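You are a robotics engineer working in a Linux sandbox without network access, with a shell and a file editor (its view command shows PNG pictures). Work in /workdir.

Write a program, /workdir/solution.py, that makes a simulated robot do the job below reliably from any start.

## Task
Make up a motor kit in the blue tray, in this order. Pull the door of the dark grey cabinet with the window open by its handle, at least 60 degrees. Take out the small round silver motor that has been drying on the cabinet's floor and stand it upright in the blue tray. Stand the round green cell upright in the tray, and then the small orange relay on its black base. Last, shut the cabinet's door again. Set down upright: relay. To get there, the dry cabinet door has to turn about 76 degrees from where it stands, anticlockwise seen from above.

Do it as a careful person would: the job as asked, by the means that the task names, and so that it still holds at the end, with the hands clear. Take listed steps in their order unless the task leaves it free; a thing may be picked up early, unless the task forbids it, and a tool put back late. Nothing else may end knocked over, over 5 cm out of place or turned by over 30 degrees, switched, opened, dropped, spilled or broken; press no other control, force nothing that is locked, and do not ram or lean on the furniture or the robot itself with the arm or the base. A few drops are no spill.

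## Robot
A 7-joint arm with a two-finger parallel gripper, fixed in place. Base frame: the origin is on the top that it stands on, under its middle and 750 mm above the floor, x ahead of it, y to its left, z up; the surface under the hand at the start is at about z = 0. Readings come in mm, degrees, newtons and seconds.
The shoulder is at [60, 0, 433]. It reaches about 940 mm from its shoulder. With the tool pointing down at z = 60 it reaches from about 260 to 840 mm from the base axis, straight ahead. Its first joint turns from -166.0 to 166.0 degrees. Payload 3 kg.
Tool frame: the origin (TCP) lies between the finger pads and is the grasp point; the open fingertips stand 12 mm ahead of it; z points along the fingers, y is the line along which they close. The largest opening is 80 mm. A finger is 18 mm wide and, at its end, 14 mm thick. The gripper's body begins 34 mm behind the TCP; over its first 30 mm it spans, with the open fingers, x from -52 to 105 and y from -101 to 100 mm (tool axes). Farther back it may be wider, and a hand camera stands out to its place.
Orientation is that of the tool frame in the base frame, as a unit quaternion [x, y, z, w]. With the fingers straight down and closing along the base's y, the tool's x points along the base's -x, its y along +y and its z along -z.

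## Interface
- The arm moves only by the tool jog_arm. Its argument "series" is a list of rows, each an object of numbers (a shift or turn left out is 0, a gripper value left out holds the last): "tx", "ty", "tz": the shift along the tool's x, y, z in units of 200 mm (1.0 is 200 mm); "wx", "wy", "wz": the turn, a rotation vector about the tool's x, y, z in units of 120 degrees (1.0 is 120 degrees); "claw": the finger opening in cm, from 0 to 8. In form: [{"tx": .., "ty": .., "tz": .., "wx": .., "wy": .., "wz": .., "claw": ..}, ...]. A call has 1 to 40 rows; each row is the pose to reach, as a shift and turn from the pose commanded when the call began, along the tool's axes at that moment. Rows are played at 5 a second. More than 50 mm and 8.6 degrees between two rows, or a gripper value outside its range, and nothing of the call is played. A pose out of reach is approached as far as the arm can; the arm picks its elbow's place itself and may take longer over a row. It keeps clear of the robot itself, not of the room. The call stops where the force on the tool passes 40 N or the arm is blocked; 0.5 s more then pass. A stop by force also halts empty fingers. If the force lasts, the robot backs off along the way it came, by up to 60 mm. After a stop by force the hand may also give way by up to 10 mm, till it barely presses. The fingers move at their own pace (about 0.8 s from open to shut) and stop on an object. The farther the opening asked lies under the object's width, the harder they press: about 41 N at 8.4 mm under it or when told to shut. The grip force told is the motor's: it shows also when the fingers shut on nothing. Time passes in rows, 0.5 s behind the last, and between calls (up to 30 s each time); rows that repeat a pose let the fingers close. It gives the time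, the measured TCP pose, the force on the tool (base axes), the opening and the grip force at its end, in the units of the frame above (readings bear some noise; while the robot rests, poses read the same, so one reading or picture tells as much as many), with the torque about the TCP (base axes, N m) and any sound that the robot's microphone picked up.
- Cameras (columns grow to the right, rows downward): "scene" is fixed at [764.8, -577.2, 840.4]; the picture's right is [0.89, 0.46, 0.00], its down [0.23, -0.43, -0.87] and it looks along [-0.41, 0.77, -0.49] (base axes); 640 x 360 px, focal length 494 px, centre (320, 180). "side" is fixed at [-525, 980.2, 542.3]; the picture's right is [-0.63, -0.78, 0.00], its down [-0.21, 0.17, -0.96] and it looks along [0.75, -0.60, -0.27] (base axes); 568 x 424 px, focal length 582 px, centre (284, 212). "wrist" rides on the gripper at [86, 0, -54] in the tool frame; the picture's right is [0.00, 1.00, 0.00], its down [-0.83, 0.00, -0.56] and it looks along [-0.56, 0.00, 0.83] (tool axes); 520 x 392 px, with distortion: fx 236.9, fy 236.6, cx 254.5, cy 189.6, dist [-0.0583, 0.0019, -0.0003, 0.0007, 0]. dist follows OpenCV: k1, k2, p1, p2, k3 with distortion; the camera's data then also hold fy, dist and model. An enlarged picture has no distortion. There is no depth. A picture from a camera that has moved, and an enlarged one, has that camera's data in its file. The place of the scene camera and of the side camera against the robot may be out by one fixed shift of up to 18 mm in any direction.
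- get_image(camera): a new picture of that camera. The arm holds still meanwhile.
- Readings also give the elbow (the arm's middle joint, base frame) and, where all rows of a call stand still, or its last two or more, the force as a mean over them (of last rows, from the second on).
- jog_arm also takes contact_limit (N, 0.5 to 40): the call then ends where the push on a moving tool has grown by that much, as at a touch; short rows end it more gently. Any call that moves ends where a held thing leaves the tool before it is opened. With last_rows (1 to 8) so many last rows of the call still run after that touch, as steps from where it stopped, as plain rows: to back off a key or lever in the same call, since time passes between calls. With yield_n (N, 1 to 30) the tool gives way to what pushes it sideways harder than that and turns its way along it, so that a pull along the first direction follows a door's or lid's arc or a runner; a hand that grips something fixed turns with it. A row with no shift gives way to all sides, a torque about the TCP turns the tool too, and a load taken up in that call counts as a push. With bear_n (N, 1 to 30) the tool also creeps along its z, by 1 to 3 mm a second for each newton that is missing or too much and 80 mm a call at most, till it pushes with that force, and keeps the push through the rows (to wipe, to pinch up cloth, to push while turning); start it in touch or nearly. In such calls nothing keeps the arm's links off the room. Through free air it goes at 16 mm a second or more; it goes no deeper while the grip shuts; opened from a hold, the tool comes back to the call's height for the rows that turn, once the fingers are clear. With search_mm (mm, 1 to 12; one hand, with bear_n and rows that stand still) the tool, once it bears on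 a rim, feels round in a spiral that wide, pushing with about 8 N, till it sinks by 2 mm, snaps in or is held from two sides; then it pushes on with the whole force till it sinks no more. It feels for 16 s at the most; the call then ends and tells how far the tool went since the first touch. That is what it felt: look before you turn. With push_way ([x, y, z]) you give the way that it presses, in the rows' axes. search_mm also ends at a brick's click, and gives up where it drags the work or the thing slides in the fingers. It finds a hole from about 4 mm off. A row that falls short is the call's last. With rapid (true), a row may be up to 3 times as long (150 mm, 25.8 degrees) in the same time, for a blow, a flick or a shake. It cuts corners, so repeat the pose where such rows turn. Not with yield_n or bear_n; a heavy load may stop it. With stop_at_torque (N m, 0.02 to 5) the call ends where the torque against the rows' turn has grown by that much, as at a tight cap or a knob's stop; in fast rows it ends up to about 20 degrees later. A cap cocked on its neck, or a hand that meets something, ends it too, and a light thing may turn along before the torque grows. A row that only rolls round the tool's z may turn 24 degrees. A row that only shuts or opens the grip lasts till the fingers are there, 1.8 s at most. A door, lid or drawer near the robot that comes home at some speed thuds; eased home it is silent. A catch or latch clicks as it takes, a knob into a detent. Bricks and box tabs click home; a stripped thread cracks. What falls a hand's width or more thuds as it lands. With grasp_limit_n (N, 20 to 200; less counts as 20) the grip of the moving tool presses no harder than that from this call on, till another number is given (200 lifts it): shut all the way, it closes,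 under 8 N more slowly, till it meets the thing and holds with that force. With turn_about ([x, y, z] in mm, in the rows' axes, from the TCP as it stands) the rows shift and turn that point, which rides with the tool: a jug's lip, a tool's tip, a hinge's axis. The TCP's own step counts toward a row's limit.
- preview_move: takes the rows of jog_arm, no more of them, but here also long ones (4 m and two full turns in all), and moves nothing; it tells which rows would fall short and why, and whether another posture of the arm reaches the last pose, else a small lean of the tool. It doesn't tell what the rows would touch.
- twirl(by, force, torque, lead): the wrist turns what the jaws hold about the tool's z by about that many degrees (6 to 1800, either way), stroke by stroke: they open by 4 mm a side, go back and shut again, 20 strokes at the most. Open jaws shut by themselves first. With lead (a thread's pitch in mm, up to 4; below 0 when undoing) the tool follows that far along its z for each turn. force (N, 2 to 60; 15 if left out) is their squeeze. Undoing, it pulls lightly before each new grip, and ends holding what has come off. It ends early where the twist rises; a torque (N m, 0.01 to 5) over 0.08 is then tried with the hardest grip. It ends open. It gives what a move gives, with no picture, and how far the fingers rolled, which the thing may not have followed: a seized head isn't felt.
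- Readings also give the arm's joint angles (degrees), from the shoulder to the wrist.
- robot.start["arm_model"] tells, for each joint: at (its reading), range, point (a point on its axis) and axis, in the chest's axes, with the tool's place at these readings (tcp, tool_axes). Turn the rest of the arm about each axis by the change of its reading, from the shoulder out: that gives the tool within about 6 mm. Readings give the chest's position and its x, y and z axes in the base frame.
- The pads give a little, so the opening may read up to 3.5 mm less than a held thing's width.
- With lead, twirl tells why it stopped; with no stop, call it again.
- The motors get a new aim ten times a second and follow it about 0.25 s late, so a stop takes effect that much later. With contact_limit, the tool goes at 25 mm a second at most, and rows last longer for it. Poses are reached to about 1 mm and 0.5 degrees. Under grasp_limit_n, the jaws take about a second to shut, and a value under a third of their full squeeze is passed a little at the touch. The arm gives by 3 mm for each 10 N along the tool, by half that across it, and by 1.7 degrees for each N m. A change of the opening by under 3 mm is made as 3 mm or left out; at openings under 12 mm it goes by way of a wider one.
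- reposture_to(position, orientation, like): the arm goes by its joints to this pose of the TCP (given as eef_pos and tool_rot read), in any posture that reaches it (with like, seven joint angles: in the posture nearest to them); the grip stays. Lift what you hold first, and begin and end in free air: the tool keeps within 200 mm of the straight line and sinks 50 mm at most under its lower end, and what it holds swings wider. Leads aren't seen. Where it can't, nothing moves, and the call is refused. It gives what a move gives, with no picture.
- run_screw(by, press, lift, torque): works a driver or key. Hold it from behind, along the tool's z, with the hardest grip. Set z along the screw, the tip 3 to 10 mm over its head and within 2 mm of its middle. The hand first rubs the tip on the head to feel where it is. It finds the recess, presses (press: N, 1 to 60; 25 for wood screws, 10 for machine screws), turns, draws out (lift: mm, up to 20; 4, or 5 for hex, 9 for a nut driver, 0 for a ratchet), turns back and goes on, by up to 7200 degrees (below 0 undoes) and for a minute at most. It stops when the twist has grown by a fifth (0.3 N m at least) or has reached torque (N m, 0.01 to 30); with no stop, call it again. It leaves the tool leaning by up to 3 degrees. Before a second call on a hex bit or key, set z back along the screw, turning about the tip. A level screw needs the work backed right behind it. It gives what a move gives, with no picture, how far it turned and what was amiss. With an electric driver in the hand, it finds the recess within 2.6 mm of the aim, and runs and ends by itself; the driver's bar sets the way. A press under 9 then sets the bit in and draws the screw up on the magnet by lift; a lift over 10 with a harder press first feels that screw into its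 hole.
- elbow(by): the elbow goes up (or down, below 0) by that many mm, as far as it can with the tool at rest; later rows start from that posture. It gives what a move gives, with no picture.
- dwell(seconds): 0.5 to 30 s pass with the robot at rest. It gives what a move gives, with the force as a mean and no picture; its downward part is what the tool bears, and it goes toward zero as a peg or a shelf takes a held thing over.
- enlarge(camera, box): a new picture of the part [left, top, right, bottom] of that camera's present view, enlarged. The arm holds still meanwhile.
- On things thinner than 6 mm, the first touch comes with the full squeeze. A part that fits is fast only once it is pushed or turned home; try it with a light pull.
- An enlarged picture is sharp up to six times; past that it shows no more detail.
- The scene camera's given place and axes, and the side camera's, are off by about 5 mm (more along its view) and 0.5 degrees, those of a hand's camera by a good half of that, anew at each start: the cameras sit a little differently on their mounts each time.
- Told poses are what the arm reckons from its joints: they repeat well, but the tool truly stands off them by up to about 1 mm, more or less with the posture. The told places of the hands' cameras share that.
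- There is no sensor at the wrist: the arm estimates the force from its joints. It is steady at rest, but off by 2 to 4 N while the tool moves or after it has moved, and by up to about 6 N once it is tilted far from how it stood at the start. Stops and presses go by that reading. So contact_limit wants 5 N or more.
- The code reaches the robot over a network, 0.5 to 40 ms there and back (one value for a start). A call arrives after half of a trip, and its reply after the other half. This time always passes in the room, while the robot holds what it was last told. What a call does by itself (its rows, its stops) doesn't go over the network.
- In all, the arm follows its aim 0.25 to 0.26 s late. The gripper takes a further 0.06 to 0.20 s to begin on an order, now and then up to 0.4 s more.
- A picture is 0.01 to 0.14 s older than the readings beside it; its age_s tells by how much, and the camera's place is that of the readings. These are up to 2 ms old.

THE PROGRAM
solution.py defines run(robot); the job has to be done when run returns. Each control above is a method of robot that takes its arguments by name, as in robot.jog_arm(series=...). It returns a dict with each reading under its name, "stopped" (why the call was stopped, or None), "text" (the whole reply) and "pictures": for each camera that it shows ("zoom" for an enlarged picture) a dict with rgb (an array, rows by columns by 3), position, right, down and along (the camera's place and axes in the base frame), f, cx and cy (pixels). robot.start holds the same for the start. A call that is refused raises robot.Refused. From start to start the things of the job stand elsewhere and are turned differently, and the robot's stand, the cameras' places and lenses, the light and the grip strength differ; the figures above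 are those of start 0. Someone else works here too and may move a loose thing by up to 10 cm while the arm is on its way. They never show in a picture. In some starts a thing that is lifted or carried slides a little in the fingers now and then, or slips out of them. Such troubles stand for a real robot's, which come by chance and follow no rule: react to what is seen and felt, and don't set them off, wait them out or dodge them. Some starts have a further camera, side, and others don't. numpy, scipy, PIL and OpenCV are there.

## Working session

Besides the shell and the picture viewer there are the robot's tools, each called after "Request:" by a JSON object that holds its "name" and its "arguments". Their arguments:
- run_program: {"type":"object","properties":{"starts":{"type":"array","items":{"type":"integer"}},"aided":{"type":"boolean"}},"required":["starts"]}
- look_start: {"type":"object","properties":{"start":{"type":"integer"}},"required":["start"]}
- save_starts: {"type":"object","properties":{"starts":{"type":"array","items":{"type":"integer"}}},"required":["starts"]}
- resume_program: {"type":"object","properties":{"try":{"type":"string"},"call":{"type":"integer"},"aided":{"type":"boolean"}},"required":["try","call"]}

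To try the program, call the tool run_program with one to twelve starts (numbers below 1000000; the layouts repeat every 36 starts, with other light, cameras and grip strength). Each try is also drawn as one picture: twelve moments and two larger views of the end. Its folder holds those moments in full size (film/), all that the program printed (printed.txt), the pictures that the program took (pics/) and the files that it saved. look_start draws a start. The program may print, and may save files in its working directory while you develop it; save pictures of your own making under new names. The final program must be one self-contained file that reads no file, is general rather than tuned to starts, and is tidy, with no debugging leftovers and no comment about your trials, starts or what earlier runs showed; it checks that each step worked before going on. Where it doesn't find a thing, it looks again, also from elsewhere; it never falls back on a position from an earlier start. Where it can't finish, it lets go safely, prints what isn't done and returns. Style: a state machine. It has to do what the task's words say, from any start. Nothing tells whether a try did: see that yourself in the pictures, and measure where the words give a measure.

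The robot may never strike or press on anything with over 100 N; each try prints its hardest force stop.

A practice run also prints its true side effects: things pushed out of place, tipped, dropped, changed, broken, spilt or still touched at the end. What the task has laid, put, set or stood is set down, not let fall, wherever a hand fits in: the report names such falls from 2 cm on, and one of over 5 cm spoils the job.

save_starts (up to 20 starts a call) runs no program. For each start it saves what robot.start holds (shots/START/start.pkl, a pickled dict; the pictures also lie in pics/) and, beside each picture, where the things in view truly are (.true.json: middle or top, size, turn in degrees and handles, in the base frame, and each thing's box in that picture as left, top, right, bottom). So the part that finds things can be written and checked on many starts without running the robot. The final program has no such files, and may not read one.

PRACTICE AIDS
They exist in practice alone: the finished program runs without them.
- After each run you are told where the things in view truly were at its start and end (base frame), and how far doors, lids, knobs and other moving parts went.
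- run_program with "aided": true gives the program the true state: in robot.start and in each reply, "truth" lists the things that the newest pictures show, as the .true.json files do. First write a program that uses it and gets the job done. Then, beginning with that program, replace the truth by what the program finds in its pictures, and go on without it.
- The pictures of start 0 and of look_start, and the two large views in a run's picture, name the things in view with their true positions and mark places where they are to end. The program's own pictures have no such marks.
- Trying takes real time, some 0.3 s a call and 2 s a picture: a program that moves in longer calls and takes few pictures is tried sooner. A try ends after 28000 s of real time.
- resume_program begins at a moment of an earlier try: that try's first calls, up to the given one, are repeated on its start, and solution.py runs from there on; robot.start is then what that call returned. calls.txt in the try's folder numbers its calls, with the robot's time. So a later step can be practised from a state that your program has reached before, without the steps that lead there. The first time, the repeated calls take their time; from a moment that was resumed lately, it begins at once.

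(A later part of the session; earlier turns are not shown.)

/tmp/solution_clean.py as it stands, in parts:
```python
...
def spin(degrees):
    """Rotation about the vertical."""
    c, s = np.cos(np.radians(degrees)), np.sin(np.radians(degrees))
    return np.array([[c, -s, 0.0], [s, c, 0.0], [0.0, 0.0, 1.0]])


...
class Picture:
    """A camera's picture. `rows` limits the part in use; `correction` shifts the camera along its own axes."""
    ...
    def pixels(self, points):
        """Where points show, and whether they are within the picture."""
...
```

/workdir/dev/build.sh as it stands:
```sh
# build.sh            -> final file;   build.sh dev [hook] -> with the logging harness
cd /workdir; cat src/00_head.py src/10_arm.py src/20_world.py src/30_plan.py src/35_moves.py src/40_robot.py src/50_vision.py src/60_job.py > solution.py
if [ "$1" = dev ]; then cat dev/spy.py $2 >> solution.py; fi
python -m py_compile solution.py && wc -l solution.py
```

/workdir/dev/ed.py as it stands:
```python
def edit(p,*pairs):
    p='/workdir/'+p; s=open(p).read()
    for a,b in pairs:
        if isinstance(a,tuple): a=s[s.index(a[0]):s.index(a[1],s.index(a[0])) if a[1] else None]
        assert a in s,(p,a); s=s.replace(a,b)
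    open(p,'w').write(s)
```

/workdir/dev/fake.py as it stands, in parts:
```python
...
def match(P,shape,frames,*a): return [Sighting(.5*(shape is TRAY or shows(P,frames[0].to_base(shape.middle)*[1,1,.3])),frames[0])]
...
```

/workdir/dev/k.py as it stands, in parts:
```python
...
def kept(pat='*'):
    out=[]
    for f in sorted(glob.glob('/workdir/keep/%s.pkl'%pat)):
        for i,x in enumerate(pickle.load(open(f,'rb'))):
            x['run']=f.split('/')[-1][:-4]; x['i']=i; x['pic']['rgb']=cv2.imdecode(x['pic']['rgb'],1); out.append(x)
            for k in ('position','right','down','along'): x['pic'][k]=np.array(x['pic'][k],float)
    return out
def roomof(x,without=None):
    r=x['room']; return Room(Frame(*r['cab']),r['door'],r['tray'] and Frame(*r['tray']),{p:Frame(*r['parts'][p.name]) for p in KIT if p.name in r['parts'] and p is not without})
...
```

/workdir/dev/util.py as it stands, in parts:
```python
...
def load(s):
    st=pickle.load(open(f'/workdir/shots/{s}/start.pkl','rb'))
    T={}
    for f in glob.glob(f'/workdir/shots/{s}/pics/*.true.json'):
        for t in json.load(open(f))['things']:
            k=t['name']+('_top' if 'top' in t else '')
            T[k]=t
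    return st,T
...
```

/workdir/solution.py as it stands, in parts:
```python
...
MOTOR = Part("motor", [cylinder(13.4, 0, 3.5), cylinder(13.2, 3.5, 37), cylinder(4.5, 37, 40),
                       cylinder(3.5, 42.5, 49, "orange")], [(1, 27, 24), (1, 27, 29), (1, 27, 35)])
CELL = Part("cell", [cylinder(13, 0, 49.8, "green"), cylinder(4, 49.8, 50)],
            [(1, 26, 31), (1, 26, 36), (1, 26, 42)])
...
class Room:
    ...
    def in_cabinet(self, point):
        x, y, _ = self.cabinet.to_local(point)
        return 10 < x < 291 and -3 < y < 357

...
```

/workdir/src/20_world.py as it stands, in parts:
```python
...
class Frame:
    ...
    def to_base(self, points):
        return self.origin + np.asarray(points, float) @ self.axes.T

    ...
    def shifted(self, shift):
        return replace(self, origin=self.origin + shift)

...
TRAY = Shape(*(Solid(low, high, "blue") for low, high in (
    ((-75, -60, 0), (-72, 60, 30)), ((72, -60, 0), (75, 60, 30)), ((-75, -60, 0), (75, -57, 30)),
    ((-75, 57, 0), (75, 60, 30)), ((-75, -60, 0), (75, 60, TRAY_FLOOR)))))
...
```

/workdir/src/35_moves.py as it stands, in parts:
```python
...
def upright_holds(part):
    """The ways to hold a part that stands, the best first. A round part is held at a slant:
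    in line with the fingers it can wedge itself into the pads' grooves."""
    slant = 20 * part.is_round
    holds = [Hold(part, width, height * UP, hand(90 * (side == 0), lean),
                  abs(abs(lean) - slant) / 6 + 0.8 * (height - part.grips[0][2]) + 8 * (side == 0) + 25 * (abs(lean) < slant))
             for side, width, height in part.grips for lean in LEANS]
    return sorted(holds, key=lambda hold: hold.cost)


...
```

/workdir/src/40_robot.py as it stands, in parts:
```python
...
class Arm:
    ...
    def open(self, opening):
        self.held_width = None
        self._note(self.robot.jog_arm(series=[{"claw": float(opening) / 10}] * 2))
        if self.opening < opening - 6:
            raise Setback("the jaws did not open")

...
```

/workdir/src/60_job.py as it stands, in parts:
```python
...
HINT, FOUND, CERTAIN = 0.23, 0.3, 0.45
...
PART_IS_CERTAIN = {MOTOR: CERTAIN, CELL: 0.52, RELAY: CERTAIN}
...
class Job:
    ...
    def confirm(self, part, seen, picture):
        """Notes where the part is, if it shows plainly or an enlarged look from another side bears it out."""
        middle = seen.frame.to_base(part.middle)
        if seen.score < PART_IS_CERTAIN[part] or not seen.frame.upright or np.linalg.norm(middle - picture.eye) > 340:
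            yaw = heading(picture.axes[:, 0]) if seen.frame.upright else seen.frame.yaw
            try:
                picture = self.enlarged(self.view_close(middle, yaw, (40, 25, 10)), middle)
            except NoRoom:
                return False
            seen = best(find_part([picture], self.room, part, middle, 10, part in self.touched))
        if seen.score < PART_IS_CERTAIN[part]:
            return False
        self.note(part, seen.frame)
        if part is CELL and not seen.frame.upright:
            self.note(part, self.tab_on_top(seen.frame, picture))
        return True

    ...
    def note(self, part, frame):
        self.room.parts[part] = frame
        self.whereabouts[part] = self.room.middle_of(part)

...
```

```bash
cd /workdir && cat /tmp/f_move_a.txt /tmp/f_move_b.txt | sort -n | cut -c1-200; echo; cat dev/t_hover.py; cat dev/k.py; ls keep | wc -l
```

```text
0 ok 83s 129 hops 0/0 | door76 | m(27,24,29) 23 z50 | c(26,31,19) 18 z49 | MOVED relay [-246.   78.    0.] | door84 | r(26,20,19) 20 z50 | door0 {'pick: the relay is no longer where it was': 1} 
1 ok 66s 111 hops 0/0 | door76 | m(27,24,29) 22 z49 | MOVED cell [-325.  333.    0.] | c(26,31,19) 20 z49 | r(16,20,0) 21 z61 | door0 {'pick: the cell is no longer where it was': 1} 
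2 ok 76s 107 hops 0/0 | door76 | m(27,24,29) 27 z51 | c(26,31,19) 34 z54 | MOVED relay [-141.  170.    0.] | r(16,20,0) 27 z53 | door0 {'pick: the relay is no longer where it was': 1} 
3 ok 85s 106 hops 0/0 | door76 | m(27,24,29) 38 z48 | c(26,31,19) 33 z49 | MOVED relay [-197.  336.    0.] | r(16,20,10) 29 z61 | door0 {'pick: the relay is no longer where it was': 1} 
4 ok 76s 115 hops 0/0 | door76 | m(27,24,29) 22 z49 | c(26,31,19) 26 z49 | MOVED relay [-373.  292.    0.] | r(16,20,0) 13 z50 | door0 {'pick: the relay is no longer where it was': 1} 
5 ok 95s 112 hops 0/0 | door84 | m(27,24,29) 24 z49 | c(26,31,19) 22 z49 | MOVED relay [-335.  340.    0.] | r(16,20,0) 28 z53 | door0 {'pick: the relay is no longer where it was': 1} 
6 ok 75s 107 hops 0/0 | door76 | m(27,24,29) 19 z51 | MOVED cell [-308.  341.    0.] | c(26,31,19) 21 z48 | r(16,20,0) 17 z61 | door0 {'pick: the cell is no longer where it was': 1} 
7 ok 88s 105 hops 0/0 | door76 | m(27,24,29) 21 z48 | c(26,42,19) 20 z50 | MOVED relay [-314.  154.    0.] | r(16,20,10) 21 z58 | door0 {'pick: the relay is no longer where it was': 1} 
8 ok 78s 113 hops 0/0 | door76 | m(27,24,29) 22 z51 | c(26,31,19) 24 z48 | MOVED relay [-108.  308.    0.] | r(16,20,10) 26 z67 | door0 {'pick: the relay is no longer where it was': 1} 
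9 ok 106s 112 hops 0/0 | door76 | m(27,24,29) 17 z50 | MOVED cell [-477.  139.    0.] | c(26,31,19) 22 z48 | r(16,20,0) 29 z58 | door0 {'pick: the cell is no longer where it was': 1} 
10 ok 103s 110 hops 0/0 | door76 | m(27,24,29) 19 z51 | c(26,31,19) 18 z49 | MOVED relay [-325.  164.    0.] | r(26,20,10) 20 z49 | door0 {'pick: the relay is no longer where it was': 1} 
11 ok 77s 124 hops 14/142 | door76 | MOVED motor [ 98. 301. 100.] | m(27,24,59) 16 z-1 | c(26,31,19) 13 z53 | r(16,20,0) 24 z48 | door0 {'pick: the motor is no longer where it was': 1} 
12 ok 95s 109 hops 0/0 | door76 | m(27,24,29) 16 z51 | MOVED cell [-178.  149.    0.] | c(26,31,19) 15 z52 | r(16,20,0) 34 z56 | door0 {'pick: the cell is no longer where it was': 1} 
13 ok 73s 106 hops 0/0 | door76 | m(27,24,29) 18 z51 | c(26,31,19) 18 z48 | MOVED relay [-375.  313.    0.] | r(16,20,0) 22 z48 | door0 {'pick: the relay is no longer where it was': 1} 
14 ok 84s 108 hops 0/0 | door76 | MOVED motor [ 39. 160. 100.] | m(27,24,40) 19 z76 | c(26,31,19) 19 z48 | r(16,20,0) 21 z53 | door0 {'pick: the motor is no longer where it was': 1} 

exec(open('/workdir/dev/k.py').read())
D=kept('01[678]*'); R=[]
for k,x in enumerate(D):
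    if not x['tag'].startswith('carry') or D[k-1]['tag'].startswith('carry'): continue
    room=roomof(x); out=[]
    for rows in (250,None):
        p=Picture(x['pic'],rows,x['corr'])
        rim=room.tray.to_base(np.vstack([np.linspace(a,b,12) for a,b in (((-73,-58,30),(73,-58,30)),((73,-58,30),(73,58,30)),((73,58,30),(-73,58,30)),((-73,58,30),(-73,-58,30)))]))
        s=match([p],TRAY,[room.tray],4,1.5)[0].score
        f=max(match([p],TRAY,[room.tray.shifted(spin(a)[:,0]*d)],4,1.5)[0].score for a in range(0,360,60) for d in (50,80))
        out+=[p.pixels(rim)[1].mean(),s,f]
    R.append(out)
    if out[1]<.36: print(x['run'],x['i'],x['tag'],np.round(out,2),flush=True)
R=np.array(R); print(len(R),(R[:,1]<.3).sum(),np.percentile(R,[0,10,50,90,100],axis=0).round(2))
exec(open('/workdir/dev/v.py').read())
def kept(pat='*'):
    out=[]
    for f in sorted(glob.glob('/workdir/keep/%s.pkl'%pat)):
        for i,x in enumerate(pickle.load(open(f,'rb'))):
            x['run']=f.split('/')[-1][:-4]; x['i']=i; x['pic']['rgb']=cv2.imdecode(x['pic']['rgb'],1); out.append(x)
            for k in ('position','right','down','along'): x['pic'][k]=np.array(x['pic'][k],float)
    return out
def roomof(x,without=None):
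    r=x['room']; return Room(Frame(*r['cab']),r['door'],r['tray'] and Frame(*r['tray']),{p:Frame(*r['parts'][p.name]) for p in KIT if p.name in r['parts'] and p is not without})
def pic(x): return Picture(x['pic'],None if x['tag'].startswith('zoom') else 250,x['corr'])
def cand(x): return Frame(*x['cand'][1:])
def istrue(x,part,frame,tol=12): return np.linalg.norm(frame.to_base(part.middle)-x['truth'][NAMES[part.name]]['centre'])<tol
36
```

```bash
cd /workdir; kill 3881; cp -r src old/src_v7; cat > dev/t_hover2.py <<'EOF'
exec(open('/workdir/dev/k.py').read())
D=kept('01[678]*'); R=[]
for k,x in enumerate(D):
    if not x['tag'].startswith('carry') or D[k-1]['tag'].startswith('carry'): continue
    room=roomof(x); out=[]
    p=Picture(x['pic'],250,x['corr'])
    def share(t): return p.pixels(t.to_base(TRAY.corners))[1].mean()
    s=match([p],TRAY,[room.tray],4,1.5)[0].score
    F=[room.tray.shifted(spin(a)[:,0]*d) for a in range(0,360,60) for d in (30,60,90)]
    f=[(match([p],TRAY,[t],4,1.5)[0].score,share(t)) for t in F]
    R.append((share(room.tray),s,f))
pickle.dump(R,open('/tmp/hover.pkl','wb'))
EOF
OMP_NUM_THREADS=1 timeout 550 python dev/t_hover2.py; python - <<'EOF'
import pickle,numpy as np
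R=pickle.load(open('/tmp/hover.pkl','rb'))
T=np.array([(a,b) for a,b,_ in R]); F=np.array([f for _,_,f in R])
print(len(T)); print(np.round(T[np.argsort(T[:,1])][:16],2).tolist())
for k in (0.3,0.35,0.4,0.45):
  for lo in (0,0.1,0.15):
    print(k,lo,'true rejected',(T[:,1]<np.maximum(lo,k*T[:,0])).sum(),'displaced accepted',(F[...,0]>=np.maximum(lo,k*F[...,1])).mean().round(3))
print('fixed .3',(T[:,1]<.3).sum(),(F[...,0]>=.3).mean())
EOF
```

```text
108
[[0.85, 0.12], [0.5, 0.15], [0.25, 0.17], [0.5, 0.18], [0.5, 0.18], [0.5, 0.22], [0.5, 0.28], [0.5, 0.29], [0.5, 0.3], [0.5, 0.32], [0.5, 0.32], [0.5, 0.32], [0.75, 0.34], [0.5, 0.35], [0.5, 0.35], [0.5, 0.36]]
0.3 0 true rejected 2 displaced accepted 0.165
0.3 0.1 true rejected 2 displaced accepted 0.138
0.3 0.15 true rejected 2 displaced accepted 0.129
0.35 0 true rejected 2 displaced accepted 0.116
0.35 0.1 true rejected 2 displaced accepted 0.092
0.35 0.15 true rejected 2 displaced accepted 0.085
0.4 0 true rejected 4 displaced accepted 0.079
0.4 0.1 true rejected 4 displaced accepted 0.055
0.4 0.15 true rejected 4 displaced accepted 0.051
0.45 0 true rejected 5 displaced accepted 0.052
0.45 0.1 true rejected 5 displaced accepted 0.028
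0.45 0.15 true rejected 5 displaced accepted 0.026
fixed .3 8 0.018518518518518517
```

```bash
cd /workdir && python - <<'EOF'
exec(open('dev/ed.py').read())
edit('src/60_job.py',
("""        if seen.score < PART_IS_CERTAIN[part]:
            return False
        self.note(part, seen.frame)
        if part is CELL""","""        if seen.score < (FOUND if part is MOTOR and self.room.in_cabinet(middle) else PART_IS_CERTAIN[part]):
            return False
        self.note(part, seen.frame)
        if part is CELL"""),
('''        """Notes where the part is, if it shows plainly or an enlarged look from another side bears it out."""''',
'''        """Notes where the part is, if it shows plainly or an enlarged look from another side bears it out.
        In the cabinet, where nothing else is like the motor, a fainter fit will do for that."""'''))
edit('src/35_moves.py',
('''A round part is held at a slant:
    in line with the fingers it can wedge itself into the pads' grooves."""''','''A round part is held at a slant to the
    fingers, so that it comes off their pads freely."""'''))
EOF
tail -c 200 src/10_arm.py | cat -A | tail -3; printf '\n\n' >> src/10_arm.py; sh dev/build.sh; python - <<'EOF'
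import ast,re,collections
src=open('/workdir/solution.py').read()
t=ast.parse(src)
defs=set()
for n in ast.walk(t):
    if isinstance(n,(ast.FunctionDef,ast.ClassDef)): defs.add(n.name)
    if isinstance(n,ast.alias): defs.add(n.asname or n.name)
for n in t.body:
    if isinstance(n,ast.Assign):
        for x in ast.walk(n):
            if isinstance(x,ast.Name) and isinstance(x.ctx,ast.Store): defs.add(x.id)
for n in ast.walk(t):
    if isinstance(n,ast.Attribute) and isinstance(n.ctx,ast.Store): defs.add(n.attr)
c=collections.Counter(re.findall(r'\w+',src))
print('once:',[d for d in defs if c[d]<2])
L=src.split('\n')
print('>120:',sum(len(l)>120 for l in L), 'max',max(map(len,L)))
for i,l in enumerate(L):
    if len(l)>120: print(i+1,len(l),l)
print([i for i in range(len(L)-3) if L[i]==L[i+1]==L[i+2]==''])
EOF
```

```text
def finger_spheres(opening):$
    one = np.array(FINGER_SPHERES, float) + [0, opening / 2, 0, 0]$
    return np.vstack([one, one * [1, -1, 1, 1]])$
1841 solution.py
once: ['locate', 'shut_door', 'find_cabinet', 'survey', 'recover', 'give_up', 'open_door', 'check_kit', 'carry', 'set_down', 'choose']
>120: 21 max 132
306 127     spans = boxes[:, 3:6] * np.abs([cos, cos, np.ones_like(cos)]).T + boxes[:, [4, 3, 5]] * np.abs([sin, sin, 0 * sin]).T + far
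307 132     near = ((boxes[:, :3] + spans > [x.min(), y.min(), z.min()]) & (boxes[:, :3] - spans < [x.max(), y.max(), z.max()])).all(axis=1)
473 132         gaps[fits] = np.minimum(gaps[fits], hand_gaps(places[fits][:, steps], axes[fits][:, steps], settings[steps[0]]).min(axis=1))
536 123                 start, miss = self.arm.track(start, places[owner, 0], axes[owner, 0], rounds=8, damping=1e-3, limited=True)
573 123             jump, miss, q = np.maximum(jump, np.abs(moved - q).max(axis=1) / strides[:, k]), np.maximum(miss, error), moved
635 126         return all(self._is_free(np.linspace(a, b, 3 + int(length / spacing)), setting, ends).all() for spacing in (9.0, 1.5))
707 126                   abs(abs(lean) - slant) / 6 + 0.8 * (height - part.grips[0][2]) + 8 * (side == 0) + 25 * (abs(lean) < slant))
717 122     grips = [*part.grips, (2, length, length / 2)] + [(1, part.grips[0][1], height) for height in (9, 17)] * part.is_round
791 123             settings = [Setting(boxes, hold.width + play, slack=slack)] * 4 + [Setting(boxes, hold.width, slack=slack)] * 6
794 127                 yield [Option(option.poses, option.cost + cost, (hold, play)) for option in compress(options, suits)], settings
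821 121     loaded, empty = Setting(boxes, hold.width, hold.spheres()), Setting(boxes + room.floors(), hold.width + RELEASE_PLAY)
855 121     return berths + [(part.resting(frame.origin, frame.yaw, rest), cost + 5) for frame, cost in berths for rest in rests]
1015 122                 self.move(*((p[0], a[0]) for p, a, _ in map(self.kinematics.forward, np.linspace(self.joints, q, 5)[1:])))
1171 123     return [Sighting(row.max() / len(pictures), frame.shifted(shifts[row.argmax()])) for frame, row in zip(frames, scores)]
1177 123         sighting = best(match(pictures, shape, [frame.turned(turn, shape.middle) for turn in turns], reach, scale, hiders))
1303 123     found = [fit_part(pictures, room, part, seen.frame) for seen in leading(weighed(pictures, room, part, found), part, 8)]
1454 131         picture = self.view(cabinet.to_base((-120, 180, 300)), cabinet.yaw + np.array([0, -30, 30, -60, 60]), (30, 20), (330, 380))
1638 126         setting = Setting(self.room.boxes(without=self.part) + BENCH_TOP, self.arm.opening, self.hold and self.hold.spheres())
1669 126         turns = (0, 30, -30, 60, -60, 90, -90, 120, -120, 150, -150) if yaw is None else (0, 180, 25, -25, 155, -155, 50, -50)
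1743 130                                   for seen in [find_tray([picture], room, target, 500)] if seen.score > CERTAIN), (picture, None))
1753 121         can't go straight into the tray is first stood on the bench or, failing that, laid where it is easier to take."""
[]
```

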